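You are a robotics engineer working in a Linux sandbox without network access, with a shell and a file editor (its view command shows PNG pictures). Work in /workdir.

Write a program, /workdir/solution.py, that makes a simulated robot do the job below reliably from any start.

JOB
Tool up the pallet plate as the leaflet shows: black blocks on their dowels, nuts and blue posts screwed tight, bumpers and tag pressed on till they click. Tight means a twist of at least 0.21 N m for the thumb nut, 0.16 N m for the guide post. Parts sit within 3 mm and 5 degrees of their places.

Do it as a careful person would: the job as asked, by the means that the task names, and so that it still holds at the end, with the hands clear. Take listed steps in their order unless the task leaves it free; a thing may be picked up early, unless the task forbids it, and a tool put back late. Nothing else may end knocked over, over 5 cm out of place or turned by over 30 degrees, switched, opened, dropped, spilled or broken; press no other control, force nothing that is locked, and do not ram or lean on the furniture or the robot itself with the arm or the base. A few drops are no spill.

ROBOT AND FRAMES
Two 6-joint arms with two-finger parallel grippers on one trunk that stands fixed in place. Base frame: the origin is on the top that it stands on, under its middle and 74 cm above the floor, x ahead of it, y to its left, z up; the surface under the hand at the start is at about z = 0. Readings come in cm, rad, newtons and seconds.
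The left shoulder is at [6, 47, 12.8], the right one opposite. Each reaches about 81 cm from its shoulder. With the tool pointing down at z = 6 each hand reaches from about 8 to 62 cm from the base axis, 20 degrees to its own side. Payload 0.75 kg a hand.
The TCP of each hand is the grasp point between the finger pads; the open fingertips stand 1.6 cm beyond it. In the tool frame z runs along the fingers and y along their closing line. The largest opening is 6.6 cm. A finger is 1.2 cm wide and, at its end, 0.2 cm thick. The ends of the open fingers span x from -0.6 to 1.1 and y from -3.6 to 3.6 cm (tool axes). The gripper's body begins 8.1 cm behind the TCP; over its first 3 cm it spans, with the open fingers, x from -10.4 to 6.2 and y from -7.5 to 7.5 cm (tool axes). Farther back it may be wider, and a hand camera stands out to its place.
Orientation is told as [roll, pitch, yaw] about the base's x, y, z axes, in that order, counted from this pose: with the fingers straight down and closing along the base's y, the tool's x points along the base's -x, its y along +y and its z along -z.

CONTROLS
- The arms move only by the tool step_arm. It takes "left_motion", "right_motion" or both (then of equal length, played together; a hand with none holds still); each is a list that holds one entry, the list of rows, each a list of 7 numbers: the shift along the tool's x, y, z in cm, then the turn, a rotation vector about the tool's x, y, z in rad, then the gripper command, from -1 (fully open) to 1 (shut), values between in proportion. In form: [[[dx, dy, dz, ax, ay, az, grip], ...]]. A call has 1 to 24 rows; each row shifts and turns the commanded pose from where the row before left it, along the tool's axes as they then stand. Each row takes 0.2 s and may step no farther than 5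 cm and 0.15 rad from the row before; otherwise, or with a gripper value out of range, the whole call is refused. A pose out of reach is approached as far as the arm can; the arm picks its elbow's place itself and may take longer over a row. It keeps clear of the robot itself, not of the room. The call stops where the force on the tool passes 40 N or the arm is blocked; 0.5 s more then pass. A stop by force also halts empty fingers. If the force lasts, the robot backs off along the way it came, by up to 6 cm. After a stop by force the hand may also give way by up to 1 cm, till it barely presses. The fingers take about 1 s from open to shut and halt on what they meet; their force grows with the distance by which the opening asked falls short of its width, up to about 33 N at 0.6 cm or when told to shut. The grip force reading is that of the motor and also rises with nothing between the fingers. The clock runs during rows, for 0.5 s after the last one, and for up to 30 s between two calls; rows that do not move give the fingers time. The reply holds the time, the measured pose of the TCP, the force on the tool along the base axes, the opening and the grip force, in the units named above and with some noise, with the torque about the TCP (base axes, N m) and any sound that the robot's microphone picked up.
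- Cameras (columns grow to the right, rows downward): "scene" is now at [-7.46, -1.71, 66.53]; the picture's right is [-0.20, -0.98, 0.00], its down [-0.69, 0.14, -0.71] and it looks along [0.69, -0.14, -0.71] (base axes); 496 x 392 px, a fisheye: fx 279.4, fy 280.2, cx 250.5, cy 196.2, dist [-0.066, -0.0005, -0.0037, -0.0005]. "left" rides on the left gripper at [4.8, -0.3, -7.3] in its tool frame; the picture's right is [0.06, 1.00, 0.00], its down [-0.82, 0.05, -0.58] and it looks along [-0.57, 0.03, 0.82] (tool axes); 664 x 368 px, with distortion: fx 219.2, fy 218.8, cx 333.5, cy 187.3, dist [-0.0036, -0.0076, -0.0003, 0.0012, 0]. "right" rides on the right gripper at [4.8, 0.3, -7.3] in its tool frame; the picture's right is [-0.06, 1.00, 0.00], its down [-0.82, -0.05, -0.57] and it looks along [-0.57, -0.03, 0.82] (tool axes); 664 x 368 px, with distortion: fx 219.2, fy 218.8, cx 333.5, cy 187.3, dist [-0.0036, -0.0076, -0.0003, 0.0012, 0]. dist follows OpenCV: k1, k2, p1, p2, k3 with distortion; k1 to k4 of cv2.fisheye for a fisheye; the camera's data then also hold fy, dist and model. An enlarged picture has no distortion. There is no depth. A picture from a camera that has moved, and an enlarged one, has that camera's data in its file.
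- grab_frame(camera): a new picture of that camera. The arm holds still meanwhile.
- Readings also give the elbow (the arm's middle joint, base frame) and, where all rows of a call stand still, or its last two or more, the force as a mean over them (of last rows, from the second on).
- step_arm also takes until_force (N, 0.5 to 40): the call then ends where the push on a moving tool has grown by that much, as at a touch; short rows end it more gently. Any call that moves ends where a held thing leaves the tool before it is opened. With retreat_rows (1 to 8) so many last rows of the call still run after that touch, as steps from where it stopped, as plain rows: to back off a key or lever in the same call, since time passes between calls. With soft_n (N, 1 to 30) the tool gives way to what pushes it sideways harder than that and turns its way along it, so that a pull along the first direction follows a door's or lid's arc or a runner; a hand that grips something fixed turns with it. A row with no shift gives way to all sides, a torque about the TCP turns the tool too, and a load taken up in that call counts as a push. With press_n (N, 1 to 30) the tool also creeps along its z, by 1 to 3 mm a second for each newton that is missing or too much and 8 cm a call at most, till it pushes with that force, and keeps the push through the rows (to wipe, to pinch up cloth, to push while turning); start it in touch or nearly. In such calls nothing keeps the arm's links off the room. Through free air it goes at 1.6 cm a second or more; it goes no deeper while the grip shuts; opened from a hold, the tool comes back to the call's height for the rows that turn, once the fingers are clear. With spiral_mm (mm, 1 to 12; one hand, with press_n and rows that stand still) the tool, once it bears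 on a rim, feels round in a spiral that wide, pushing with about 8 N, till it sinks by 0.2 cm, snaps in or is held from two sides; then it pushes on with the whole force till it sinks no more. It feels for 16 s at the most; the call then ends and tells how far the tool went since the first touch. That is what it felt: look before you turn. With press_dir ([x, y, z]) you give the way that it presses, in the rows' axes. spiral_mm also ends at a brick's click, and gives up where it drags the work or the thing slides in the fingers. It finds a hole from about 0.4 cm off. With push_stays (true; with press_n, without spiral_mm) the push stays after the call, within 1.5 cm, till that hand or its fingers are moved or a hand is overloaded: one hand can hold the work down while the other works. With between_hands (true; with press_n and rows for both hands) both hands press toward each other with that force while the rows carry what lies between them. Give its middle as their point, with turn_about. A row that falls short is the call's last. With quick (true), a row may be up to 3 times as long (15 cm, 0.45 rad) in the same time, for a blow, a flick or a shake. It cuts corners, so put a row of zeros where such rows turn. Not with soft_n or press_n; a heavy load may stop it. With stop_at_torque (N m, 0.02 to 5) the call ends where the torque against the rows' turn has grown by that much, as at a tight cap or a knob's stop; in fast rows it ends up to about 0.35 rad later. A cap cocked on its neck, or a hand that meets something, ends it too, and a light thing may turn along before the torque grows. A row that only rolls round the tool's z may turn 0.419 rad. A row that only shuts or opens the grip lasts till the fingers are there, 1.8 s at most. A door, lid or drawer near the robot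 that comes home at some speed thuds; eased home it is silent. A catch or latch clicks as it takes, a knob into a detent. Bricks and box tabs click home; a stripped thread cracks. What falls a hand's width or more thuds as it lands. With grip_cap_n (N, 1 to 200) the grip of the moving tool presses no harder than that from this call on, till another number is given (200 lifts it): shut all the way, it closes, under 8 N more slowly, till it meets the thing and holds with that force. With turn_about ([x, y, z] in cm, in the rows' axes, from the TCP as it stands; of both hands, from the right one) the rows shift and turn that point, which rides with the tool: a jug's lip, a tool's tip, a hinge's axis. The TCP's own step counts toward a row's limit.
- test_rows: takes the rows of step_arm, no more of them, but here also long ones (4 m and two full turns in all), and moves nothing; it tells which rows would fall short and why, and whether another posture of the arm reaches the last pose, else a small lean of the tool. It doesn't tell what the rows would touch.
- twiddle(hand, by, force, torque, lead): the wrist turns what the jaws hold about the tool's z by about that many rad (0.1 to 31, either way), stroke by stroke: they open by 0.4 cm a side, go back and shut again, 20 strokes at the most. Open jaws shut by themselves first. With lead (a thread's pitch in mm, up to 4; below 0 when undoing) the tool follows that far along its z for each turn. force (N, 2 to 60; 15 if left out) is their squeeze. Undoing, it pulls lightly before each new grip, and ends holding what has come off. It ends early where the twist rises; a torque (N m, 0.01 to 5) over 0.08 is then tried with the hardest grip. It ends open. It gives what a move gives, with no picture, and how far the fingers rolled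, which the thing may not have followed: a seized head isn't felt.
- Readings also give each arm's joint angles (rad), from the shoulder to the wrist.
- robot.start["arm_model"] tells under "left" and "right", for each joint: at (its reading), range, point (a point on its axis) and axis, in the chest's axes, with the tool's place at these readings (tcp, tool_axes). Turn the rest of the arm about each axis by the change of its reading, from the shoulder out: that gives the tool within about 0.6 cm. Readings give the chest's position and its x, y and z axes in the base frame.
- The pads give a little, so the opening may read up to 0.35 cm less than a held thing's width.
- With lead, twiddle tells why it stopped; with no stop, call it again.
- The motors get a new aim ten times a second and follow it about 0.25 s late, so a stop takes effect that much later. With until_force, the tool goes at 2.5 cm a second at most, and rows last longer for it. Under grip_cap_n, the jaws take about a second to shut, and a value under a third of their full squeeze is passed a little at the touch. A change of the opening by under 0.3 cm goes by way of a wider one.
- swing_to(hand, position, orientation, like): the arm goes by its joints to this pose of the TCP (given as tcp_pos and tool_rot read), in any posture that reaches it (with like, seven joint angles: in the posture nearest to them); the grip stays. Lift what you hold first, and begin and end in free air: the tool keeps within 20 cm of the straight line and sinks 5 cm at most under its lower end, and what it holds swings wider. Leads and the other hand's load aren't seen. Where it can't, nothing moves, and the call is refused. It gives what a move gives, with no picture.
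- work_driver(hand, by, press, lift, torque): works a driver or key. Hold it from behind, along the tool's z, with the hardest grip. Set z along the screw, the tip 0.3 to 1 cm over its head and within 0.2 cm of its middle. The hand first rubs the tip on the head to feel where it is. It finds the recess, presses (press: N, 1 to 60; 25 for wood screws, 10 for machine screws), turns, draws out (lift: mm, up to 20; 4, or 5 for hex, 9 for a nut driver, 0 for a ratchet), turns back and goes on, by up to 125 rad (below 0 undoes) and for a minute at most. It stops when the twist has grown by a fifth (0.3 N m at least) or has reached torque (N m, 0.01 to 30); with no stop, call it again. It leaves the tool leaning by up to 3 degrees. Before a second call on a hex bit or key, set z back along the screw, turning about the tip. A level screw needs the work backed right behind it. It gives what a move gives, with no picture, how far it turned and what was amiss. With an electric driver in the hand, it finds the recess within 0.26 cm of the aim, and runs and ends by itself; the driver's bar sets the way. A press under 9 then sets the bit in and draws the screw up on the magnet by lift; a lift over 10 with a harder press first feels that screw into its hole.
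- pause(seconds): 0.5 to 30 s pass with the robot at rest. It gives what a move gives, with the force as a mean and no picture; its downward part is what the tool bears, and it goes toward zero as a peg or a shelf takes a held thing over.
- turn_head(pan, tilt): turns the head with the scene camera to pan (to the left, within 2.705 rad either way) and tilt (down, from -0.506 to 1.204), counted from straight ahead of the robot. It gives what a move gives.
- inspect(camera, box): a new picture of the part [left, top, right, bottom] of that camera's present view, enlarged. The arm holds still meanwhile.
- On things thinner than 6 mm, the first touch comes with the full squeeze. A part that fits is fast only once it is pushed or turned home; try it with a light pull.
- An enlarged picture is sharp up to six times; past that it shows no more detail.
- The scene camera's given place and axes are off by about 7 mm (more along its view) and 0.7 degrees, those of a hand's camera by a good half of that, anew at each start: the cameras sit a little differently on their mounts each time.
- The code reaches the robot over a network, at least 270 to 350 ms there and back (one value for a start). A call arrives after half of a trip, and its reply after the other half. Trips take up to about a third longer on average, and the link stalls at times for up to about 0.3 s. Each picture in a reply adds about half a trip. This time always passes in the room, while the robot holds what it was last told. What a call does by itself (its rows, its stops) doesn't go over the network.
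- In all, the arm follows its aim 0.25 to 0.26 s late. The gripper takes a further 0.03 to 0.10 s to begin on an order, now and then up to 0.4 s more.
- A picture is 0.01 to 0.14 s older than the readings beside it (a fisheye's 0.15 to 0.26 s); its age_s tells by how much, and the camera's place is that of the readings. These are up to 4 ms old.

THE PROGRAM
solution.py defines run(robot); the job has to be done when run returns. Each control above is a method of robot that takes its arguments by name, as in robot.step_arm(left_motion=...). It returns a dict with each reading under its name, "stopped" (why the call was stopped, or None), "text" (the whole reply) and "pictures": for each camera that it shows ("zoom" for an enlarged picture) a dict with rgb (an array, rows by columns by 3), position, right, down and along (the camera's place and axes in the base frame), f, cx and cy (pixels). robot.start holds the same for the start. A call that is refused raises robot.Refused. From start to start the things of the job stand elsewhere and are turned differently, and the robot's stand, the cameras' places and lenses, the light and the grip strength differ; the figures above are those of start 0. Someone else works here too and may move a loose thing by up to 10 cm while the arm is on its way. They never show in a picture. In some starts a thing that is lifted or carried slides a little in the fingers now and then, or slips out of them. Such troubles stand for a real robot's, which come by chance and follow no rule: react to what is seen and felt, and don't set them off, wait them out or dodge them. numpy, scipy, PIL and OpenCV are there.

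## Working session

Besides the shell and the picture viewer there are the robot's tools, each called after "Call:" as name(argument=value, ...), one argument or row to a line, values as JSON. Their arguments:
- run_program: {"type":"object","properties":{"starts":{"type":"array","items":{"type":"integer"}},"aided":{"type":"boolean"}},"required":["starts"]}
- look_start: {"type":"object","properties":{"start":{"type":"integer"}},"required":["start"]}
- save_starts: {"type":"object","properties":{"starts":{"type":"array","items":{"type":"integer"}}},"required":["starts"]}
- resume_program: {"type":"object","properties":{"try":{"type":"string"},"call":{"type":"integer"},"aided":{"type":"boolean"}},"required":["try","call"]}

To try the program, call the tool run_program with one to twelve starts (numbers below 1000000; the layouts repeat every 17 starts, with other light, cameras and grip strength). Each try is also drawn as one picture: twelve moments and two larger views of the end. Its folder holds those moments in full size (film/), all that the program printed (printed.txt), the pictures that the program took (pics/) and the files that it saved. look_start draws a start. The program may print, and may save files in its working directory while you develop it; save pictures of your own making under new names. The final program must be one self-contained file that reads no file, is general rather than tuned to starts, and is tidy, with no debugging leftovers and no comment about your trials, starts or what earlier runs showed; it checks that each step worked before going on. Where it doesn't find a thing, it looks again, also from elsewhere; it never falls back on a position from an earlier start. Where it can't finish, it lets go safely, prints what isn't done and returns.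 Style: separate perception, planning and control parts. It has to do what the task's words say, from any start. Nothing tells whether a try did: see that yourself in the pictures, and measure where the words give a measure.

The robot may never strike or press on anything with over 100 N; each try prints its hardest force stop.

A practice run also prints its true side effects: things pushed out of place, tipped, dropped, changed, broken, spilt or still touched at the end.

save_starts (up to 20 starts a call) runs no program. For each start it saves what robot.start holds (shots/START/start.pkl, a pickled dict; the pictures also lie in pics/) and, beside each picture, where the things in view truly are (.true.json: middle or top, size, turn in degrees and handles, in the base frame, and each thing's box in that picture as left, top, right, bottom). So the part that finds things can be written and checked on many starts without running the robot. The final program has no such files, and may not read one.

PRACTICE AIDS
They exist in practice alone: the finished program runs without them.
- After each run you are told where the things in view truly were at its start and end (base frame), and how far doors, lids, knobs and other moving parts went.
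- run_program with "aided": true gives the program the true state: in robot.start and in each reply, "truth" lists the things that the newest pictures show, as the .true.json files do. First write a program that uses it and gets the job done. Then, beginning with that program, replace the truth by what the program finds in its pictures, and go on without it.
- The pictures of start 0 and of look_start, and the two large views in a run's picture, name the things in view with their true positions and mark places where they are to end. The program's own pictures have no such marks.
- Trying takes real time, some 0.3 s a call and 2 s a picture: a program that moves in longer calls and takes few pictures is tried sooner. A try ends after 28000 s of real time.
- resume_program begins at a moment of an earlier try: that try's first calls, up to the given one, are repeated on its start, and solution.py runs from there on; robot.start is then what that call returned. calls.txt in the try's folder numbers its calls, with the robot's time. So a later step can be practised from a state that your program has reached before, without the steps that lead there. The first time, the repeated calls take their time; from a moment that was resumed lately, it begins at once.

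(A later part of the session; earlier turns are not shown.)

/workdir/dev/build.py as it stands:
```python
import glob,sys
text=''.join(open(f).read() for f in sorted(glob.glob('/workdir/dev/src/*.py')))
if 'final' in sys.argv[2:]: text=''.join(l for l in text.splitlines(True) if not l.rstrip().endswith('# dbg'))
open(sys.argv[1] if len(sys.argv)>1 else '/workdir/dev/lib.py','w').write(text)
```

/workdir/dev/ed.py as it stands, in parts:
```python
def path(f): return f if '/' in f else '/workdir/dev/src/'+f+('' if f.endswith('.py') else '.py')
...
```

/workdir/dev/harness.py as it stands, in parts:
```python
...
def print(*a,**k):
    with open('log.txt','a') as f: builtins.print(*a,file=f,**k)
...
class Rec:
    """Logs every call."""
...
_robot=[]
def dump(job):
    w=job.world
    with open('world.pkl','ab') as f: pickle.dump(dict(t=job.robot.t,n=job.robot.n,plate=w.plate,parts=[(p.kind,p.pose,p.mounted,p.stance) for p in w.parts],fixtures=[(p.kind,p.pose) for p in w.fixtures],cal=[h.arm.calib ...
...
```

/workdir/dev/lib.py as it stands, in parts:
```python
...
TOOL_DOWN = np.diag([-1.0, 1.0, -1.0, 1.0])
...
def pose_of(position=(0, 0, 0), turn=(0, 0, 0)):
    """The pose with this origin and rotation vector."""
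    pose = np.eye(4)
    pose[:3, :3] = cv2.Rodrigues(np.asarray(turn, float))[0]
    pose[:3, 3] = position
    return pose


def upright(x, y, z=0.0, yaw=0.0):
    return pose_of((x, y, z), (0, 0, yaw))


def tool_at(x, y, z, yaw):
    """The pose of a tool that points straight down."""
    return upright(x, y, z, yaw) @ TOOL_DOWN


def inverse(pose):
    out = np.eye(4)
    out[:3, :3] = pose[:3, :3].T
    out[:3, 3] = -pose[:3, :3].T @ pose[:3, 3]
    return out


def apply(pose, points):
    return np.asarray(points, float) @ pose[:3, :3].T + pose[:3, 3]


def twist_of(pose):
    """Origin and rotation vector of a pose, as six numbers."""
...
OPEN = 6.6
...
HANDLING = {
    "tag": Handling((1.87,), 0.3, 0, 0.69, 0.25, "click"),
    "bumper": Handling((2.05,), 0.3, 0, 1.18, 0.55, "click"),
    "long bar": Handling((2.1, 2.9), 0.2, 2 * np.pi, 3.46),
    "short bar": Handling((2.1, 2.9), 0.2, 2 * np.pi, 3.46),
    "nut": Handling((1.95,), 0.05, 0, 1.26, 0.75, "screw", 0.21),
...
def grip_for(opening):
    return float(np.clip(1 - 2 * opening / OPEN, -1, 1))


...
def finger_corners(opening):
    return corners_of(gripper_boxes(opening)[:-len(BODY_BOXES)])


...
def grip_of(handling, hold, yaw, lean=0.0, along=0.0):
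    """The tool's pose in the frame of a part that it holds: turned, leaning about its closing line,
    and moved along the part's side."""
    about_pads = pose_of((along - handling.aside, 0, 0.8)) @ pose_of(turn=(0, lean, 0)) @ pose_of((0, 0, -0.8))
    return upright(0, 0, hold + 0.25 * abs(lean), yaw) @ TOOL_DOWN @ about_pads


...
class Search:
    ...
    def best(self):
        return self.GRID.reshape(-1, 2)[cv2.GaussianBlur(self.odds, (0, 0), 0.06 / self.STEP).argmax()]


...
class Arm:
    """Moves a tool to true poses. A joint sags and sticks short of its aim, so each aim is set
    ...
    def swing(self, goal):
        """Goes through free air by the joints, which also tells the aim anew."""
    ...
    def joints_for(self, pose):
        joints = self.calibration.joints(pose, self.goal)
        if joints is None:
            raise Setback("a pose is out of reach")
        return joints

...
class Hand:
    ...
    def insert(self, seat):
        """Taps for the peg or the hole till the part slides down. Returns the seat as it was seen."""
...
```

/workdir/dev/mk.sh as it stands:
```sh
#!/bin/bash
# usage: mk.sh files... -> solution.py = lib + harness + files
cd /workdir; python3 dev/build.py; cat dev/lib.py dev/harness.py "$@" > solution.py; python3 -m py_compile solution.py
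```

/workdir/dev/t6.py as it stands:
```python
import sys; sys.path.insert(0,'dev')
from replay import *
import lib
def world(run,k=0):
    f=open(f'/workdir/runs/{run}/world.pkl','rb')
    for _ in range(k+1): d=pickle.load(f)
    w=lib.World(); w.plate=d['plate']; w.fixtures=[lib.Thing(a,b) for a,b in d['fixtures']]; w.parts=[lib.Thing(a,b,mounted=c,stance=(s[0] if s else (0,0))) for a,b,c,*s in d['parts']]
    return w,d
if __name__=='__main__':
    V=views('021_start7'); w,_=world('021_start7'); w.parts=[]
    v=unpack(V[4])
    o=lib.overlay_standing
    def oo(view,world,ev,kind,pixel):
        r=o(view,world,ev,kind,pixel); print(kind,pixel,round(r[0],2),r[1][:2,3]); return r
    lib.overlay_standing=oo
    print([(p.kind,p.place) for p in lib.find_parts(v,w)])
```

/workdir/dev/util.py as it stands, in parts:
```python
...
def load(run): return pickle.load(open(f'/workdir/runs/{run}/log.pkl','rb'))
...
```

```bash
cd /workdir; for s in 5 12; do echo "--- $s"; awk '/^== nut/{p=1} /^== pin/{p=0} p' runs/027_start$s/log.txt | grep -E "^==|stroke|tighten|tap|setback|grasp|held thing" | sed 's/np.float64//g' | cut -c1-170 | head -60; done
```

```text
--- 5
== nut [30.416 16.617  3.4  ] t 812.4
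     grasp [-0.004  0.009  2.005] [-1.3  0.1] 2.65
A setback: it has left the fingers.
     grasp [0.182 0.005 1.854] [-2.3  0.5] 2.63
     grasp [0.208 0.011 1.824] [-2.6  0.3] 2.63
     grasp [0.245 0.012 1.817] [-4.4  0.4] 2.63
   tap 0 aim [0. 0.] 0.0 touch [-0.6 -0.4] at [-0.9 -0.2  8.6]
   first stroke [ 0.9 -1.7  7.7] 0.18 [-4.2, 6.3, -0.6]
   stroke 2.85 [-0.  -0.3  7.1] [ 0.149 -0.035  1.564] 0.21 [3.3, -5.2, -0.4] 961.8
   stroke 2.85 [-0.2 -0.   6.3] [ 0.068 -0.034  1.763] 0.09 [0.2, -0.6, -2.2] 972.5
   stroke 2.85 [ 0.2 -0.6  5.6] [ 0.062 -0.024  1.901] 0.18 [0.7, -2.8, -0.5] 983.6
   stroke 2.85 [ 0.1 -0.1  5.3] [ 0.155 -0.054  1.963] 0.16 [1.7, -3.7, 0.1] 994.6
   stroke 2.85 [-0.3 -0.1  4.8] [ 0.065 -0.051  2.001] 0.08 [-1.3, 0.1, 0.7] 1006.5
   stroke 2.85 [ 0.3 -0.3  4.5] [ 0.125 -0.039  2.032] 0.16 [-0.7, -1.6, -0.1] 1018.0
   stroke -1.34 [ 2.  -0.1  4.8] [ 0.021 -0.018  2.059] -0.14 [-1.4, 1.8, -0.3] 1025.6
   tighten [0.   0.16 0.12 0.03 0.16 0.25 0.02 0.08 0.25 0.03] idle 0.16 [-4.6 -5.4  4.5] 2.44
   tighten [ 0.    0.09  0.06 -0.06  0.13  0.3 ] idle 0.16 [ 0.1 -1.6  4.4] 2.67
     grasp [0.01  0.032 2.444] [-0.9 -0. ] 2.67
== nut [30.38   9.147  3.4  ] t 1061.2
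     grasp [0.018 0.013 1.954] [-1.2  0. ] 2.62
     grasp [0.045 0.015 1.921] [-1.5 -0. ] 2.62
     grasp [0.037 0.02  1.956] [-2.7 -0. ] 2.62
   tap 0 aim [0. 0.] 0.0 touch [-0.4 -0.2] at [-0.3 -0.3  8.4]
   first stroke [ 0.4 -1.5  7.5] 0.17 [-4.6, 6.7, 0.1]
   stroke 2.85 [ 1.4 -1.8  6.8] [ 0.136 -0.008  1.487] 0.14 [3.2, -6.8, 0.6] 1123.8
   stroke 2.85 [ 1.4 -2.2  6.7] [0.245 0.012 1.61 ] 0.16 [1.8, -4.8, -1.4] 1135.2
   stroke 2.85 [ 0.4 -0.7  6.3] [ 0.217 -0.032  1.813] 0.18 [3.4, -9.6, -0.9] 1146.2
   stroke 2.85 [ 0.6 -1.3  6.1] [0.225 0.002 1.914] 0.17 [-0.1, 0.4, -2.2] 1157.3
   stroke 2.85 [ 0.3 -0.8  5.9] [ 0.205 -0.002  1.974] 0.17 [2.3, -8.0, -0.7] 1169.1
   stroke 2.85 [ 0.4 -0.8  6. ] [ 0.18  -0.003  2.004] 0.17 [3.2, -7.8, 0.0] 1179.8
   stroke -1.22 [ 2.2 -0.6  7.3] [0.178 0.006 2.025] -0.14 [0.2, -0.9, 2.4] 1187.7
   tighten [ 0.    0.2   0.17  0.05 -0.19  0.21  0.26 -0.02  0.09  0.09 -0.13] idle 0.17 [-7.  -5.5  7.4] 2.43
   [668 step_arm t=1227.1]  stopped in row 5: the held thing left the tool; RESET
A setback: the arm was stopped in row 5 (left hand): the held thing left the tool; the commanded pose is now the measured one.
   [694 step_arm t=1279.8]  stopped in row 5: the held thing left the tool; RESET
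A setback: the arm was stopped in row 5 (left hand): the held thing left the tool; the commanded pose is now the measured one.
   [720 step_arm t=1330.2]  stopped in row 5: the held thing left the tool; RESET
A setback: the arm was stopped in row 5 (left hand): the held thing left the tool; the commanded pose is now the measured one.
   [746 step_arm t=1378.8]  stopped in row 5: the held thing left the tool; RESET
A setback: the arm was stopped in row 5 (left hand): the held thing left the tool; the commanded pose is now the measured one.
   [772 step_arm t=1426.5]  stopped in row 5: the held thing left the tool; RESET
A setback: the arm was stopped in row 5 (left hand): the held thing left the tool; the commanded pose is now the measured one.
   [798 step_arm t=1473.3]  stopped in row 5: the held thing left the tool; RESET
A setback: the arm was stopped in row 5 (left hand): the held thing left the tool; the commanded pose is now the measured one.
   [824 step_arm t=1522.7]  stopped in row 5: the held thing left the tool; RESET
A setback: the arm was stopped in row 5 (left hand): the held thing left the tool; the commanded pose is now the measured one.
   [850 step_arm t=1571.0]  stopped in row 5: the held thing left the tool; RESET
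A setback: the arm was stopped in row 5 (left hand): the held thing left the tool; the commanded pose is now the measured one.
   [876 step_arm t=1621.1]  stopped in row 5: the held thing left the tool; RESET
A setback: the arm was stopped in row 5 (left hand): the held thing left the tool; the commanded pose is now the measured one.
   [902 step_arm t=1673.1]  stopped in row 5: the held thing left the tool; RESET
A setback: the arm was stopped in row 5 (left hand): the held thing left the tool; the commanded pose is now the measured one.
--- 12
== nut [30.369  7.235  3.4  ] t 733.1
A setback: the fingers have not closed on it.
     grasp [0.085 0.022 1.904] [-2.3 -0.1] 2.68
A setback: it has left the fingers.
     grasp [0.028 0.017 1.971] [-1.7 -0.1] 2.62
     grasp [0.009 0.013 1.964] [-0.9  0. ] 2.62
     grasp [0.035 0.014 1.97 ] [-2.1  0.1] 2.62
   tap 0 aim [0. 0.] 0.0 touch [-0.6 -0.1] at [-0.6  0.   8.4]
   first stroke [-0.  -1.4  8. ] 0.17 [-2.5, 5.0, 0.0]
   stroke 2.85 [-0.4  0.3  7. ] [ 0.085 -0.076  1.828] 0.14 [1.6, -3.4, 0.3] 958.1
   stroke 2.85 [-0.2  0.3  6.1] [ 0.04  -0.086  1.888] 0.15 [-0.1, 0.6, -0.5] 969.4
   stroke 2.85 [-0.4  0.   5. ] [-0.005 -0.054  1.899] 0.13 [0.7, -1.8, 0.0] 979.4
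   stroke 2.85 [ 0.5 -0.5  4.1] [ 0.11  -0.074  1.892] 0.1 [1.4, -2.7, 0.2] 990.0
   stroke 2.85 [-0.7  0.1  3.3] [ 0.147 -0.068  1.931] 0.19 [2.2, -3.0, -0.8] 1000.1
   stroke 2.85 [ 0.1 -0.2  2.7] [ 0.113 -0.079  1.883] 0.14 [0.4, -2.2, 0.7] 1011.2
   stroke -1.05 [-0.7 -1.4  2.5] [ 0.106 -0.061  1.944] -0.17 [-2.0, 2.5, -0.8] 1019.3
   tighten [ 0.    0.13  0.19  0.14 -0.05  0.1   0.14] idle 0.14 [-0.  -2.   2.6] 2.6
   tighten [0.   0.06 0.24 0.28 0.37] idle 0.14 [-0.  -3.4  2.9] 2.62
     grasp [-0.235  0.004  2.175] [-0.9  0. ] 2.62
== nut [30.293 -0.235  3.4  ] t 1049.7
     grasp [0.048 0.016 1.995] [-1.9  0.2] 2.65
     grasp [0.059 0.02  1.988] [-2.1  0. ] 2.65
     grasp [0.078 0.018 2.004] [-3.5  0. ] 2.65
   tap 0 aim [0. 0.] 0.0 touch [-0.7 -0.1] at [-0.9 -0.   8.8]
   first stroke [ 0.5 -1.2  8.2] 0.15 [-0.2, 0.6, -1.4]
   stroke 2.85 [ 0.  -0.9  7.9] [0.178 0.009 1.265] 0.08 [1.4, -4.0, 0.4] 1110.9
   stroke 2.85 [-0.  -0.6  7.6] [ 0.177 -0.007  1.538] 0.11 [3.6, -6.7, 0.1] 1120.8
   stroke 2.85 [ 0.2 -0.4  7.3] [ 0.117 -0.022  1.818] 0.11 [3.7, -8.2, 0.0] 1130.7
   stroke 2.85 [-0.5 -0.3  6.8] [ 0.141 -0.006  1.978] 0.15 [1.7, -6.4, 0.6] 1140.5
   stroke 2.85 [ 0.2 -0.8  6.5] [ 0.059 -0.015  2.043] 0.08 [-0.7, -0.1, -0.9] 1150.1
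   stroke 2.85 [-0.3 -0.4  5.7] [ 0.091 -0.011  2.263] 0.12 [3.3, -7.1, 0.3] 1159.6
   stroke 0.3 [-0.5  1.3  5.6] [-0.013 -0.012  2.124] -0.31 [-0.8, 2.2, -0.4] 1168.4
   tighten [0.   0.31] idle 0.11 [ 0.2 -0.2  5.6] 2.63
     grasp [-0.093  0.021  2.717] [-0.7  0.2] 2.63
```

```bash
cd /workdir; for s in 12; do echo "--- $s"; awk '/^== post/{p=1} p' runs/027_start$s/log.txt | grep -E "^==|stroke|tighten|tap|setback|grasp|held thing" | sed 's/np.float64//g' | cut -c1-170 | tail -40; done; cat dev/replay.py
```

```text
--- 12
     grasp [0.051 0.118 8.631] [ 0.5 -0.7] 2.82
A setback: it has left the fingers.
     grasp [-1.919  0.047  2.384] [-9.3 -0.1] 2.84
     grasp [-1.91   0.058  2.347] [-10.2  -0.1] 2.84
     grasp [-0.764 -0.002  2.109] [32.   0.2] 2.85
     grasp [5.742 0.031 4.799] [-47.2  -0.2] 2.85
A setback: something is in the way where it was to be set down.
     grasp [5.726 0.031 4.813] [-47.1  -0.1] 2.85
A setback: something is in the way where it was to be set down.
     grasp [5.743 0.029 4.799] [-47.2  -0.2] 2.85
A setback: something is in the way where it was to be set down.
     grasp [5.767 0.033 4.782] [-47.3  -0.1] 2.85
     grasp [-4.783  0.061  5.478] [42.9 -0.3] 2.81
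     grasp [1.402 0.046 1.943] [-37.5  -0.4] 2.81
     grasp [-0.517  0.025  2.214] [29.8  0.1] 2.86
     grasp [6.131 0.013 4.533] [-48.9   0.1] 2.86
     grasp [0.031 0.107 8.526] [-0.7 -0.7] 2.81
     grasp [0.04  0.089 8.423] [-0.2 -0.4] 2.81
     grasp [0.054 0.091 8.435] [-0.4 -0.4] 2.81
   tap 0 aim [0. 0.] 0.0 touch [ 0.1 -0.1] at [ 0.5 -0.2  6.2]
   first stroke [ 0.9 -1.3  5.8] 0.12 [-3.5, -4.3, 0.0]
   stroke 2.85 [-0.3  0.1  4.9] [ 0.226 -0.072  8.302] 0.13 [1.8, 1.9, 0.2] 2155.6
   stroke 2.85 [-0.6 -0.   4. ] [-0.024 -0.077  8.363] 0.09 [2.4, 2.0, -0.3] 2164.4
   stroke 2.85 [-0.4 -0.2  2.9] [ 0.136 -0.061  8.444] 0.07 [2.1, 1.9, -0.2] 2173.8
   stroke 2.84 [-0.5 -0.3  1.9] [-0.025 -0.092  8.544] 0.0 [2.8, 3.9, 2.1] 2183.2
   tighten [0.   0.48] idle 0.105 [-0.7 -0.5  2. ] 2.84
     grasp [-0.097  0.029  8.608] [0.  0.1] 2.84
== post [26.887 -8.56   1.2  ] t 2195.4
     grasp [-0.071 -0.145 11.783] [0.4 1. ] 2.87
     grasp [-0.063 -0.148 11.781] [0.4 1. ] 2.87
     grasp [-0.064 -0.129 11.789] [0.3 0.9] 2.87
   tap 0 aim [0. 0.] 0.0 touch [ 0.8 -0.2] at [ 0.8 -0.   5.1]
   first stroke [ 0.  -1.   4.8] 0.1 [-2.4, -4.9, 0.4]
   stroke 2.85 [-0.7 -0.3  3.7] [-0.073 -0.109 12.171] 0.19 [1.1, 0.4, 2.7] 2260.0
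   stroke 2.85 [-0.3 -0.4  2.4] [-0.182 -0.109 12.174] 0.1 [2.2, 4.1, 3.6] 2270.0
   stroke 2.85 [-0.5 -0.4  1.4] [ 0.024 -0.059 12.064] 0.08 [-2.1, -4.1, 0.5] 2279.3
   stroke 2.85 [-0.4 -0.6  0.3] [-0.147 -0.069 12.034] 0.12 [1.6, 1.6, 0.4] 2294.0
   stroke -2.47 [ 0.3 -0.2  0.2] [ 0.116 -0.059 12.056] -0.43 [3.1, 6.3, 2.9] 2301.1
   tighten [0.   0.41] idle 0.1 [-0.4 -0.5  0.2] 2.82
     grasp [-0.027  0.053 12.063] [-0.1 -0.1] 2.82
"""replay(run, hook): reruns that run's own solution.py on its logged replies; hook(name,view,fit,shape,guess,others) for each show()."""
import os,sys,pickle,io,contextlib,tempfile
from util import *
class Done(BaseException): pass
class Refused(Exception): pass
class Replay:
    Refused=Refused
    def __init__(s,run):
        s.f=open(f'/workdir/runs/{run}/calls.pkl','rb'); s.start=s._next()[2]
    def _next(s):
        try: c=pickle.load(s.f)
        except Exception: raise Done()
        r=c[2]
        if 'pictures' in r: r['pictures']={k:pic(r,k) for k in r['pictures']}
        return c
    def __getattr__(s,name):
        def call(**kw):
            c=s._next(); assert c[0]==name,(c[0],name)
            if 'refused' in c[2]: raise Refused(c[2]['refused'])
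            return c[2]
        return call
def replay(run,hook=None,src=None,quiet=True):
    ns={'__name__':'sol'}; import types; m=types.ModuleType('sol'); sys.modules['sol']=m; ns=m.__dict__
    exec(compile(open(src or f'/workdir/runs/{run}/solution.py').read(),'sol','exec'),ns)
    if hook: ns['show']=hook
    cwd=os.getcwd(); os.chdir(tempfile.mkdtemp())
    try:
        with contextlib.redirect_stdout(io.StringIO() if quiet else sys.stdout): ns['run'](Replay(run))
    except Done: pass
    except Exception as e: print('ended',repr(e))
    finally: os.chdir(cwd)
    return ns
def pack(name,view,pose,guess,extra=None):
    return dict(name=name,rgb=cv2.imencode('.png',view.rgb)[1],f=view.focal,centre=view.centre,pose=view.pose,blind=cv2.imencode('.png',view.blind)[1],fit=pose,guess=guess,extra=extra)
def unpack(d):
    import lib
    P=d['pose']; v=lib.View(dict(rgb=cv2.imdecode(d['rgb'],1),f=d['f'],cx=d['centre'][0],cy=d['centre'][1],right=P[:3,0],down=P[:3,1],along=P[:3,2],position=P[:3,3]))
    v.blind=cv2.imdecode(d['blind'],0); return v
def views(run):
    out=[]
    with open(f'/workdir/runs/{run}/views.pkl','rb') as f:
        while True:
            try: out.append(pickle.load(f))
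            except Exception: return out
if __name__=='__main__':
    for run in sys.argv[1:]:
        f=open(f'/workdir/runs/{run}/views.pkl','wb')
        replay(run,lambda name,view,fit,shape,guess,at=None,others=():pickle.dump(pack(name,view,fit.pose,guess),f)); f.close()
```

```bash
cd /workdir; awk '/^==/{b=""} {b=b"\n"$0} END{print b}' runs/027_start38/log.txt | grep -vE "#[0-9]+ (held|plate|target|examine)" | sed 's/np.float64//g; s/array//g' | cut -c1-260 | head -70; cat dev/t10.py
```

```text
== bumper [ 21.377 -12.742   1.2  ] t 405.2
   fetch bumper [((0, 0), ([ 11.9, -36.7,   0. ]))] 0.12 0.33
     track bumper 0.81 [ 0.1 -0. ]
  #51 measure bumper score 0.89 n 164 moved [ 0.4  0.9 -1.3] [ 0.1 -0.1 -0. ]
   [263 test_rows t=None]  every row is in reach
   plan right bumper [ 12.  -36.6  -0.1] 0.12 0.19 [ 0.27  0.46  2.09 -0.16  0.27  1.04] barred 0
  #52 measure bumper score 0.89 n 170 moved [-0.8 -1.9  1.9] [ 0.1 -0.2  0. ]
   [266 step_arm t=422.3]  right hand out of reach, approached as far as the arm can: row 3 (row 3: the arm would meet the robot's body; short by 0.8 cm and 0.0 rad)
   REFUSED swing_to it found no way there; nothing moved
   [268 step_arm t=425.0]  right hand out of reach, approached as far as the arm can: row 2 (row 2: the arm would meet the robot's body; short by 0.3 cm and 0.0 rad)
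   [269 step_arm t=426.1]  right hand out of reach, approached as far as the arm can: row 1 (row 1: the arm would meet the robot's body; short by 0.3 cm and 0.017 rad)
   [271 step_arm t=428.3]  right hand out of reach, approached as far as the arm can: row 1 (row 1: the arm would meet the robot's body; short by 0.3 cm and 0.017 rad)
   [272 step_arm t=429.3]  right hand out of reach, approached as far as the arm can: row 1 (row 1: the arm would meet the robot's body; short by 0.3 cm and 0.017 rad)
   [274 step_arm t=431.4]  right hand out of reach, approached as far as the arm can: row 1 (row 1: the arm would meet the robot's body; short by 0.3 cm and 0.017 rad)
      sink [ 0.7  4.7 30.5] [ 0.6  4.5 30.4] [ 0.5  4.3 30.1] [ 0.4  4.1 30. ] [ 0.4  4.  30. ] F 3.2 t 431.4
A setback: the fingers do not get down to it.
   fetch bumper [((0, 0), ([ 12. , -36.8,   0.1]))] -0.97 -0.83
     track bumper 0.83 [-0.   0.2]
  #54 measure bumper score 0.89 n 158 moved [ 0.3  0.8 -1.8] [ 0.1 -0.   0. ]
   [278 test_rows t=None]  every row is in reach
   plan right bumper [ 12.  -36.5  -0.1] -0.97 -0.8 [ 0.27  0.46  2.09 -0.16  0.27  1.04] barred 0
  #55 measure bumper score 0.95 n 165 moved [-0.4 -2.1  1.5] [-0.  -0.1 -0. ]
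   REFUSED swing_to it found no way there; nothing moved
      sink [ 3.7 17.4 37.7] [ 1.1 14.7 36. ] [-0.3 12.5 35.3] [-0.6  9.8 33.3] [-0.3  8.  32.2] F 4.2 t 454.5
A setback: the fingers do not get down to it.
   fetch bumper [((0, 0), ([ 11.9, -36.7,   0. ]))] -1.38 -1.1
     track bumper 0.85 [0.1 0.1]
  #57 measure bumper score 0.85 n 164 moved [-0.3 -0.3 -1.1] [ 0.   0.1 -0. ]
   [293 test_rows t=None]  right hand would fall short: row 11, 12, 13 (row 11: the arm would meet the robot's body; short by 0.5 cm and 0.0 rad; no clear posture reaches the last pose from here; it does with the tool turned by [-0.209, -0.122, 0.105] rad abou
   [294 test_rows t=None]  every row is in reach
   plan right bumper [ 12.  -36.6  -0.1] -1.38 -1.39 [-0.22  0.82  2.02 -0.68  0.52  1.74] barred 1
  #58 measure bumper score 0.79 n 178 moved [ 0.1 -2.8  1.3] [-0.1 -0.1  0. ]
   REFUSED swing_to it found no way there; nothing moved
      sink [ 1.9 15.2 37.3] [ 0.2 12.5 37.2] [-0.4 11.8 37.1] [-0.5 11.6 37. ] [-0.5 11.4 37. ] F 2.4 t 486.5
A setback: the fingers do not get down to it.
   fetch bumper [((0, 0), ([ 12. , -36.9,   0. ]))] -1.81 -1.53
     track bumper 0.84 [0.  0.3]
  #60 measure bumper score 0.81 n 170 moved [ 0.4 -0.6 -1.2] [-0.1 -0.1  0. ]
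   [310 test_rows t=None]  every row is in reach
   plan right bumper [ 12.  -36.7  -0.1] -1.81 -1.54 [ 0.    0.05  2.08 -0.35 -0.35 -1.54] barred 1
  #61 measure bumper score 0.69 n 196 moved [-0.1 -0.7  1.6] [ 0.1 -0.1 -0. ]
   REFUSED swing_to it found no way there; nothing moved
      sink [ 3.  25.8 38.2] [ 0.3 22.4 36.3] [-0.4 19.9 34.8] [-0.5 16.9 33.8] [ 0.1 14.1 33.2] F 4.1 t 515.3
A setback: the fingers do not get down to it.
   fetch bumper [((0, 0), ([ 12. , -36.8,   0.1]))] -1.92 -1.71
   clear way
     track tall block 0.81 [0.1 0.6]
     track bumper 0.84 [-0.   0.3]
  #63 measure tall block score 0.75 n 290 moved [0.  0.1 0.1] [ 0.3 -0.4 -0.2]
   [325 test_rows t=None]  every row is in reach
   plan right tall block [ 26.4 -39.1   0. ] 2.03 2.03 [0.  0.  7.2 0.  0.  0. ] barred 0
  #64 measure tall block score 0.66 n 316 moved [-1.6 -1.9  0.6] [ 0.3  0.1 -0.2]
      sink [-0.3 -0.1  6.4] [-0.4  0.2  3.7] [-0.4  0.4  1.2] [ 0.   0.4 -0.1] F 4.8 t 540.1
     grasp [-0.127 -0.016  6.864] [0.9 0.4] 3.55
     grasp [-0.133 -0.033  6.865] [0.9 0.5] 3.55
      sink [ 0.8 -2.8 13.7] [-0.1  0.3 10.9] [-0.3  0.7  9.3] [-0.2  0.5  7. ] [-0.2  0.6  7. ] F 17.2 t 562.0
   fetch bumper [((0, 0), ([ 12. , -36.4,   0.1]))] -1.12 -0.91
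     track bumper 0.86 [-0.1 -0.2]
  #68 measure bumper score 0.85 n 164 moved [ 0.7  0.3 -1.8] [ 0.  -0.1 -0. ]
   [351 test_rows t=None]  right hand would fall short: row 9, 10, 11, 12, 13 (row 9: the arm would meet the robot's body; short by 0.6 cm and 0.0 rad; no clear posture reaches the last pose from here)
   [352 test_rows t=None]  right hand would fall short: row 11 (row 11: the arm would meet the robot's body; short by 1.1 cm and 0.0 rad; another posture of the arm reaches the last pose)
A setback: it is harder to get at than it seemed.
   fetch bumper [((0, 0), ([ 12. , -36.6,  -0.1]))] -1.93 -1.68
   clear way
A setback: no hand can take it.
   fetch bumper [((0, 0), ([ 12. , -36.6,  -0.1]))] 0.05 0.19
     track bumper 0.81 [-0. -0.]
  #70 measure bumper score 0.89 n 164 moved [ 0.2  0.7 -0.6] [ 0.1 -0.1  0. ]
   [356 test_rows t=None]  right hand would fall short: row 11 (row 11: the arm would meet the robot's body; short by 0.4 cm and 0.0 rad; another posture of the arm reaches the last pose)
import sys; sys.path.insert(0,'dev')
from t6 import *
from lib import *
class R:
    def __init__(s,run): s.start=Replay(run).start
def setup(run,k):
    w,d=world(run,k); r=R(run)
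    hands=[Hand(Arm(r,n),w) for n in ('left','right')]
    for h,v,j in zip(hands,d['cal'],d['joints']): h.arm.calibration.values=v; h.arm.joints=h.arm.goal=j
    return w,d,hands
if __name__=='__main__':
    w,d,hands=setup('023_start38',5)
    b=w.loose('bumper')[0]; h=hands[1]; p=h.planner(b); print(b.place, np.linalg.norm(b.place[:2]-p.chain.shoulder[:2]), h.arm.calibration.values)
    out=p.outward(b.place); bearing=np.arctan2(out[1],out[0]); print('bearing',bearing)
    for yaw in (-15,0,15,30,165,180,195):
        for lean in (0.3,0.45,0.6,0.75,0.9):
            l=lean*(1 if abs(yaw)<90 else -1)
            g=grip_of(b.handling,2.05,np.radians(yaw)+bearing-yaw_of(b.pose),l); t=b.pose@g; op=opening_for(b.shape,g)
            print(yaw,l,'foot',round(p.foot_gap(t,op),2),'room',round(p.room(t,op,6),2),round(p.room(t,op,0),2),'post',p.posture(t), p.posture(raised(t,3.5)) is not None)
    for wv,g in p.any_grips(b.pose)[:12]:
        t=b.pose@g; print(round(wv,2), round(np.degrees(wrap(np.arctan2(-g[0,1],g[1,1])+yaw_of(b.pose)-bearing))), round(np.arccos(-g[2,2]),2))
```

```bash
cd /workdir; grep -l "test_rows" dev/*.py; ls runs | sed 's/_start.*//' | uniq -c | tr '\n' ' '; for f in $(grep -l "test_rows" dev/e*.py); do echo "## $f"; cat $f | head -50; done
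```

```text
dev/e10.py
dev/e12.py
dev/e15.py
dev/lib.py
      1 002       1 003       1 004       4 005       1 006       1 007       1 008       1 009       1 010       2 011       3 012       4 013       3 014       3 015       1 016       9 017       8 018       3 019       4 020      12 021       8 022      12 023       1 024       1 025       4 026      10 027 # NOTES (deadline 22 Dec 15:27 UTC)
## dev/e10.py
def run(robot):
    robot=Rec(robot,False); a=Arm(robot,'right'); a.swing(a.joints_for(tool_at(32,-47,14,0))); out=[]; first=True
    for bearing in (0.7,):
      for z in (2,8.6):
        for lean in (0,0.15,0.3,0.5):
          for roll in np.arange(-165,180,30) if lean else np.arange(-165,180,15):
            def P(r,zz): return pose_of((6,-47,0),(0,0,bearing))@pose_of((r,0,zz),(0,lean,0))@upright(0,0,0,np.radians(roll))@TOOL_DOWN
            poses=[a.aim,P(28,z)]+[P(r,z) for r in np.arange(22,6.9,-0.75)]
            rows=[[*map(float,twist_of(inverse(p)@q)),-1] for p,q in zip(poses,poses[1:])]
            r=robot.test_rows(right_motion=[rows])
            out.append((bearing,z,lean,roll,r['text']))
            if first: print({k:v for k,v in r.items() if k!='pictures'}); first=False
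    pickle.dump(out,open('out.pkl','wb'))
## dev/e12.py
def run(robot):
    seed=int(abs(robot.start['left_tcp_pos'][0]*1000+robot.start['right_joint angles'][1]*1e5))%9999
    robot=Rec(robot,False); a=Arm(robot,'right'); a.swing(a.joints_for(tool_at(32,-47,14,0))); out=[]; g=np.random.default_rng(seed)
    for k in range(150):
        bearing=g.uniform(-0.4,1.7); z=g.choice([1.8,1.8,2.2,3,5,8.6,12,16]); lean=g.choice([0,0,0.3,0.5,0.7,0.9]); roll=np.radians(g.uniform(-100,100) if g.random()<0.8 else g.uniform(-165,165))
        if abs(roll)>np.pi/2: lean=-lean
        def P(r,zz): return pose_of((6,-47,0),(0,0,bearing))@pose_of((r,0,zz))@upright(0,0,0,roll)@pose_of(turn=(0,lean,0))@TOOL_DOWN
        rs=np.arange(19.5,8.9,-0.5)
        poses=[a.aim,P(28,z)]+[P(r,z) for r in rs]
        rows=[[*map(float,twist_of(inverse(p)@q)),-1] for p,q in zip(poses,poses[1:])]
        r=robot.test_rows(right_motion=[rows])
        out.append((bearing,z,lean,roll,r['text'],poses))
    pickle.dump(out,open('out.pkl','wb'))
## dev/e15.py
def run(robot):
    robot=Rec(robot,False); _robot.append(robot); a=Arm(robot,'right'); a.swing(a.joints_for(tool_at(22,-20,12,1.05))); out=[]
    bearing=1.05
    for lean in (0,0.3,0.45,0.6,0.75):
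        for yaw in (0,15,90,200):
            if yaw==90 and lean not in (0,0.45): continue
            for z in (0,1.5,3,4.5,6,9,12,16):
                g=grip_of(HANDLING['bumper'],2.05,np.radians(yaw),lean*(1 if yaw<100 else -1))
                def P(r): return pose_of((6,-47,z),(0,0,bearing))@pose_of((r,0,0))@g
                poses=[a.aim,P(28)]+[P(r) for r in np.r_[22,20,18,17,16,np.arange(15.5,7.4,-0.5)]]
                rows=[[*map(float,twist_of(inverse(p)@q)),grip_for(4.0)] for p,q in zip(poses,poses[1:])]
                r=robot.test_rows(right_motion=[rows])
                out.append((lean,yaw,z,r['text']))
    pickle.dump(out,open('out.pkl','wb'))
```

```bash
cd /workdir; ls runs/*/out.pkl; cat > dev/t13.py <<'E'
import pickle,re,glob,numpy as np
rs=np.r_[28,22,20,18,17,16,np.arange(15.5,7.4,-0.5)]
for f in glob.glob('runs/024*/out.pkl'):
    out=pickle.load(open(f,'rb')); tab={}
    for lean,yaw,z,text in out:
        m=re.search(r"fall short: row (\d+).*?\(row \d+: ([^;]*); short by ([\d.]+)",text)
        tab.setdefault((lean,yaw),[]).append('%5.1f%s'%(rs[int(m[1])-1]+float(m[3]),'b' if 'body' in m[2] else '?') if m else '   - ')
    print('z                0    1.5     3    4.5     6      9     12     16')
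    for k,v in tab.items(): print('%-12s'%str(k),*v)
E
python3 dev/t13.py
```

```text
runs/014_start1/out.pkl
runs/014_start3/out.pkl
runs/014_start5/out.pkl
runs/016_start9/out.pkl
runs/019_start0/out.pkl
runs/019_start1/out.pkl
runs/019_start2/out.pkl
runs/024_start51/out.pkl
runs/025_start38/out.pklTraceback (most recent call last):
  File "/workdir/dev/t13.py", line 5, in <module>
    for lean,yaw,z,text in out:
        ^^^^^^^^^^^^^^^
ValueError: not enough values to unpack (expected 4, got 3)
```

```bash
cd /workdir; sed -i 's#runs/024\*#runs/025*#' dev/t13.py; python3 dev/t13.py
```

```text
z                0    1.5     3    4.5     6      9     12     16
(0, 0)        13.5b  13.4b  12.6b  12.3b  12.0b    -     -     - 
(0, 15)       13.4b  13.4b  12.7b  12.2b  11.8b   7.8b    -     - 
(0, 90)       17.4b  17.2b  16.9b  16.2b  15.5b  10.3b    -     - 
(0, 200)      15.6b  14.5b  13.9b  13.3b  12.5b   8.2b    -     - 
(0.3, 0)      11.8b  12.0b  12.2b  12.2b  12.2b    -     -     - 
(0.3, 15)     11.7b  11.6b  11.5b  11.5b  11.5b   8.0b    -     - 
(0.3, 200)    12.6b  12.6b  12.5b  12.3b  12.0b   8.3b    -     - 
(0.45, 0)     11.3b  11.9b  12.2b  12.2b  12.2b    -     -     - 
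(0.45, 15)    11.0b  11.2b  11.5b  11.5b  11.5b   8.0b    -     - 
(0.45, 90)    17.1b  16.7b  16.3b  15.7b  15.2b  10.8b  10.0b    - 
(0.45, 200)   11.8b  11.8b  11.8b  11.8b  11.8b   8.3b    -     - 
(0.6, 0)      11.1b  11.8b  12.1b  12.1b  12.1b    -     -     - 
(0.6, 15)     10.8b  11.3b  11.6b  11.6b  11.6b   7.9b    -     - 
(0.6, 200)    11.5b  11.7b  12.0b  12.0b  12.0b   8.4b    -     - 
(0.75, 0)     10.9b  11.9b  12.2b  12.2b  12.2b    -     -     - 
(0.75, 15)    10.6b  11.2b  11.6b  11.6b  11.6b   7.9b    -     - 
(0.75, 200)   11.2b  11.6b  12.0b  12.0b  12.0b   8.3b    -     - 
```

```bash
cd /workdir; cat > dev/e16.py <<'E'
def run(robot):
    robot=Rec(robot,False); _robot.append(robot); out=[]
    for name,side in (('right',-1),('left',1)):
        a=Arm(robot,name); a.swing(a.joints_for(tool_at(26,side*27,12,-side*0.8)))
        S=a.chain.shoulder*(1,1,0); rs=np.r_[24,18,16,np.arange(14.5,7.4,-0.5)]
        def probe(bearing,z,yaw,lean,op):
            def P(r): return pose_of(S+(0,0,z),(0,0,-side*bearing))@pose_of((r,0,0))@upright(0,0,0,-side*yaw)@pose_of(turn=(0,lean,0))@TOOL_DOWN
            poses=[a.aim]+[P(r) for r in rs]
            rows=[[*map(float,twist_of(inverse(p)@q)),grip_for(op)] for p,q in zip(poses,poses[1:])]
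            text=robot.test_rows(**{name+'_motion':[rows]})['text']
            m=re.search(r"fall short: row (\d+).*?\(row \d+: ([^;]*); short by ([\d.]+)",text)
            out.append((name,bearing,z,yaw,lean,op,(rs[int(m[1])-1]+float(m[3]),m[2]) if m else None,S))
        if side<0:
            for bearing in np.arange(-0.2,1.81,0.2):
                for z in (2,3.2,4.5,7,9): probe(bearing,z,0,0.6,0)
            for bearing in (0.3,0.7,1.05,1.4):
                for yaw in (-0.5,-0.25,0,0.25,0.5,0.75):
                    for z in (2,4.5): probe(bearing,z,yaw,0.6,3.4)
        else:
            for bearing in np.arange(-0.2,1.81,0.4):
                for z in (2,4.5): probe(bearing,z,0,0.6,0)
            for yaw in (-0.25,0,0.25,0.5): probe(1.05,4.5,yaw,0.6,3.4)
    pickle.dump(out,open('out.pkl','wb'))
E
dev/mk.sh dev/e16.py
```

```text
(no output)
```

Call:
run_program(
  starts=[38],
  aided=true,
)

```text
start 38: the program ran to its end; ended at 48 s after 121 calls; force stops 0; side effects: none; picture: runs/028_start38/film.png
truly, at the start (base frame, cm): long nest bar middle [22.1, 35.2, 1.1], turned 0.0 degrees; locating pin middle [47.2, 40.0, 2.2], turned 149.0 degrees; low stop block middle [9.7, -1.4, 1.8], turned -167.0 degrees; short nest bar middle [23.5, 51.2, 1.1], turned -122.0 degrees; locating pin middle [47.6, 35.7, 2.2], turned -56.0 degrees; low stop block middle [17.0, -21.6, 1.8], turned 55.0 degrees; tall rest block middle [26.2, -39.0, 4.8], turned 92.0 degrees; thumb nut middle [43.2, 25.5, 0.8], turned -156.0 degrees; thumb nut middle [33.1, 54.6, 0.8], turned 135.0 degrees; guide post middle [37.5, -20.4, 7.7], turned -90.0 degrees; guide post middle [37.5, -27.6, 7.7], turned -90.0 degrees; corner bumper middle [44.2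, -32.9, 1.0], turned 93.0 degrees; corner bumper middle [20.0, -31.9, 1.0], turned -138.0 degrees; corner bumper middle [24.6, -26.2, 1.0], turned 126.0 degrees; corner bumper middle [11.9, -36.5, 1.0], turned -12.0 degrees; data tag middle [42.1, 50.7, 0.6], turned 29.0 degrees
truly, at the end (base frame, cm): long nest bar middle [22.1, 35.2, 1.1], turned 0.0 degrees; locating pin middle [47.2, 40.0, 2.2], turned 149.0 degrees; low stop block middle [9.7, -1.4, 1.8], turned -167.0 degrees; short nest bar middle [23.5, 51.2, 1.1], turned -122.0 degrees; locating pin middle [47.6, 35.7, 2.2], turned -56.0 degrees; low stop block middle [17.0, -21.6, 1.8], turned 55.0 degrees; tall rest block middle [26.2, -39.0, 4.8], turned 92.0 degrees; thumb nut middle [43.2, 25.5, 0.8], turned -156.0 degrees; thumb nut middle [33.1, 54.6, 0.8], turned 135.0 degrees; guide post middle [37.5, -20.4, 7.7], turned -90.0 degrees; guide post middle [37.5, -27.6, 7.7], turned -90.0 degrees; corner bumper middle [44.2, -32.9, 1.0], turned 93.0 degrees; corner bumper middle [20.0, -31.9, 1.0], turned -138.0 degrees; corner bumper middle [24.6, -26.2, 1.0], turned 126.0 degrees; corner bumper middle [11.9, -36.5, 1.0], turned -12.0 degrees; data tag middle [42.1, 50.7, 0.6], turned 29.0 degrees
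```

```bash
cd /workdir; cat > dev/t14.py <<'E'
import pickle,numpy as np
out=pickle.load(open('runs/028_start38/out.pkl','rb')); tab={}
for name,b,z,yaw,lean,op,res,S in out:
    key=(name,round(b,2),op) if op==0 else (name,round(b,2),op,z)
    tab.setdefault(key,[]).append('%5.1f%s'%(res[0],'b' if 'body' in res[1] else '?') if res else '   -  ')
print(out[0][-1])
for k,v in tab.items(): print('%-32s'%str(tuple(map(str,k))).replace("'",''),*v)
E
python3 dev/t14.py
```

```text
[  6.   -47.01   0.  ]
(right, -0.2, 0)                  12.0b  12.7b  13.2b  13.2b  13.2b
(right, 0.0, 0)                   11.8b  12.4b  12.8b  12.8b  12.8b
(right, 0.2, 0)                   11.9b  12.5b  12.9b  12.9b  12.9b
(right, 0.4, 0)                   11.8b  12.5b  13.0b  13.0b  13.0b
(right, 0.6, 0)                   11.5b  12.2b  12.7b  12.7b  12.6b
(right, 0.8, 0)                   11.8b  12.4b  13.0b  13.0b  13.0b
(right, 1.0, 0)                   11.8b  12.4b  13.0b  13.0b  13.0b
(right, 1.2, 0)                   11.6b  12.1b  12.6b  12.6b  12.6b
(right, 1.4, 0)                   11.3b  12.0b  12.4b  12.4b  12.4b
(right, 1.6, 0)                   11.6b  12.1b  12.7b  12.7b  12.7b
(right, 1.8, 0)                   11.6b  12.2b  12.6b  12.6b  12.6b
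(right, 0.3, 3.4, 2)              13.0b  12.1b  11.9b  12.9b  13.9b  15.0b
(right, 0.3, 3.4, 4.5)            13.8b  12.7b  13.0b  13.9b  14.7b  15.2b
(right, 0.7, 3.4, 2)              13.8b  12.6b  11.7b  12.2b  13.3b  14.5b
(right, 0.7, 3.4, 4.5)            14.7b  13.8b  12.9b  13.5b  14.5b  15.2b
(right, 1.05, 3.4, 2)             13.9b  12.7b  11.8b  11.4b  12.5b  13.4b
(right, 1.05, 3.4, 4.5)           14.5b  13.8b  12.9b  12.2b  13.2b  14.1b
(right, 1.4, 3.4, 2)              13.2b  12.1b  11.3b  12.3b  13.5b  14.3b
(right, 1.4, 3.4, 4.5)            13.5b  12.9b  12.4b  13.2b  14.0b  14.3b
(left, -0.2, 0)                   12.0b  13.1b
(left, 0.2, 0)                    11.9b  12.9b
(left, 0.6, 0)                    11.6b  12.7b
(left, 1.0, 0)                    11.9b  13.0b
(left, 1.4, 0)                    11.4b  12.5b
(left, 1.8, 0)                    11.5b  12.8b
(left, 1.05, 3.4, 4.5)            13.8b  12.9b  12.3b  13.2b
```

```bash
cd /workdir; cat > dev/t15.py <<'E'
import sys; sys.path.insert(0,'dev')
import pickle,re,glob
from lib import *
np.set_printoptions(precision=2,suppress=True,linewidth=200)
D=[]
for name,b,z,yaw,lean,op,res,S in pickle.load(open('runs/028_start38/out.pkl','rb')):
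    if res and name=='right': D.append(((lambda r,b=b,z=z,yaw=yaw,lean=lean:pose_of((0,0,z),(0,0,b))@pose_of((r,0,0))@upright(0,0,0,yaw)@pose_of(turn=(0,lean,0))@TOOL_DOWN),res[0],(b,z,yaw,lean)))
rs=np.r_[28,22,20,18,17,16,np.arange(15.5,7.4,-0.5)]
for lean,yaw,z,text in pickle.load(open('runs/025_start38/out.pkl','rb')):
    m=re.search(r"fall short: row (\d+).*?\(row \d+: ([^;]*); short by ([\d.]+)",text)
    g=grip_of(HANDLING['bumper'],2.05,np.radians(yaw),lean*(1 if yaw<100 else -1))
    D.append(((lambda r,z=z,g=g:pose_of((0,0,z),(0,0,1.05))@pose_of((r,0,0))@g),rs[int(m[1])-1]+float(m[3]) if m else 7.5,(1.05,z+2.05,np.radians(yaw),lean)))
rs=np.r_[28,np.arange(19.5,8.9,-0.5)]
for f in glob.glob('runs/019*/out.pkl'):
    for b,z,lean,roll,text,_ in pickle.load(open(f,'rb')):
        m=re.search(r"fall short: row (\d+).*?\(row \d+: ([^;]*); short by ([\d.]+)",text)
        if m and ('body' not in m[2] or int(m[1])<3): continue
        D.append(((lambda r,b=b,z=z,roll=roll,lean=lean:pose_of((0,0,z),(0,0,b))@pose_of((r,0,0))@upright(0,0,0,roll)@pose_of(turn=(0,lean,0))@TOOL_DOWN),rs[int(m[1])-1]+float(m[3]) if m else 7.5,(b,z,roll,lean)))
R=np.arange(22,7.4,-0.1)
def limits(c):
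    return np.array([[apply(P(r),c) for r in R] for P,_,_ in D])
obs=np.array([d[1] for d in D]); info=np.array([d[2] for d in D]); print(len(D))
for nm,c in (('open',finger_corners(OPEN)),('4',finger_corners(4)),('5.5',finger_corners(5.5))):
    C=limits(c); rad=np.linalg.norm(C[...,:2],axis=-1); Z=C[...,2]; best=[]
    for R0 in np.arange(10,12.1,0.2):
        for sl in (0,0.15,0.3,0.45):
            for top in (7,8,9,10):
                hit=(np.maximum(rad-R0-sl*np.clip(Z,0,3),Z-top).min(axis=2)<0); hit[:,-1]=True
                e=R[hit.argmax(axis=1)]-obs; low=info[:,1]<7.5
                best.append((np.abs(e).clip(0,1.5).mean(),R0,sl,top,e[low].mean(),e[low].std(),*np.percentile(e[low],[2,10,90,98]),*np.percentile(e[~low],[2,10,90,98])))
    for b in sorted(best)[:3]: print(nm,np.array(b))
E
python3 dev/t15.py
```

```text
674
open [ 0.46 10.2   0.3   8.    0.09  0.58 -0.9  -0.6   1.    1.2  -2.93 -2.4   0.2   0.9 ]
open [ 0.47 10.2   0.3   9.    0.12  0.6  -0.9  -0.6   1.    1.33 -2.93 -2.4   0.54  1.  ]
open [ 0.48 10.6   0.15  8.    0.07  0.61 -1.   -0.7   0.9   1.4  -2.93 -2.4   0.1   0.9 ]
4 [ 0.59 10.    0.45  9.   -0.13  0.88 -2.   -1.4   1.04  1.4  -2.93 -2.4   0.1   1.13]
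4 [ 0.61 10.4   0.3   9.   -0.16  0.9  -2.   -1.5   1.    1.4  -2.93 -2.4   0.04  1.1 ]
4 [ 0.61 10.    0.45 10.   -0.12  0.87 -2.   -1.4   1.04  1.4  -2.9  -2.3   1.1   4.6 ]
5.5 [ 0.49 10.    0.45  9.    0.16  0.67 -1.2  -0.7   1.1   1.43 -2.93 -2.4   0.4   1.2 ]
5.5 [ 0.5  10.    0.45  8.    0.13  0.65 -1.2  -0.7   1.1   1.4  -2.93 -2.4  -0.    1.2 ]
5.5 [ 0.5  10.2   0.3   9.   -0.08  0.68 -1.5  -0.94  0.9   1.23 -2.93 -2.4   0.1   0.9 ]
```

```bash
cd /workdir; grep -c "approached as far" runs/02[1237]_start*/log.txt | grep -v ":0" | tr '\n' ' '; echo; grep -h "approached as far" runs/02[37]_start*/log.txt | sed 's/.*row [0-9]*: //' | sed 's/short by.*//' | sort | uniq -c; grep "approached as far" runs/027_start{1,9,0,12,8,16,5,2,11}/log.txt | cut -c1-250 | head -20; grep -c REFUSED runs/02[37]_start*/log.txt | grep -v ":0"
```

```text
runs/021_start14/log.txt:3 runs/021_start9/log.txt:10 runs/022_start4/log.txt:1 runs/022_start9/log.txt:1 runs/023_start35/log.txt:1 runs/023_start43/log.txt:1 runs/027_start38/log.txt:11 
     13 the arm would meet the robot's body; 
runs/027_start38/log.txt:8
```

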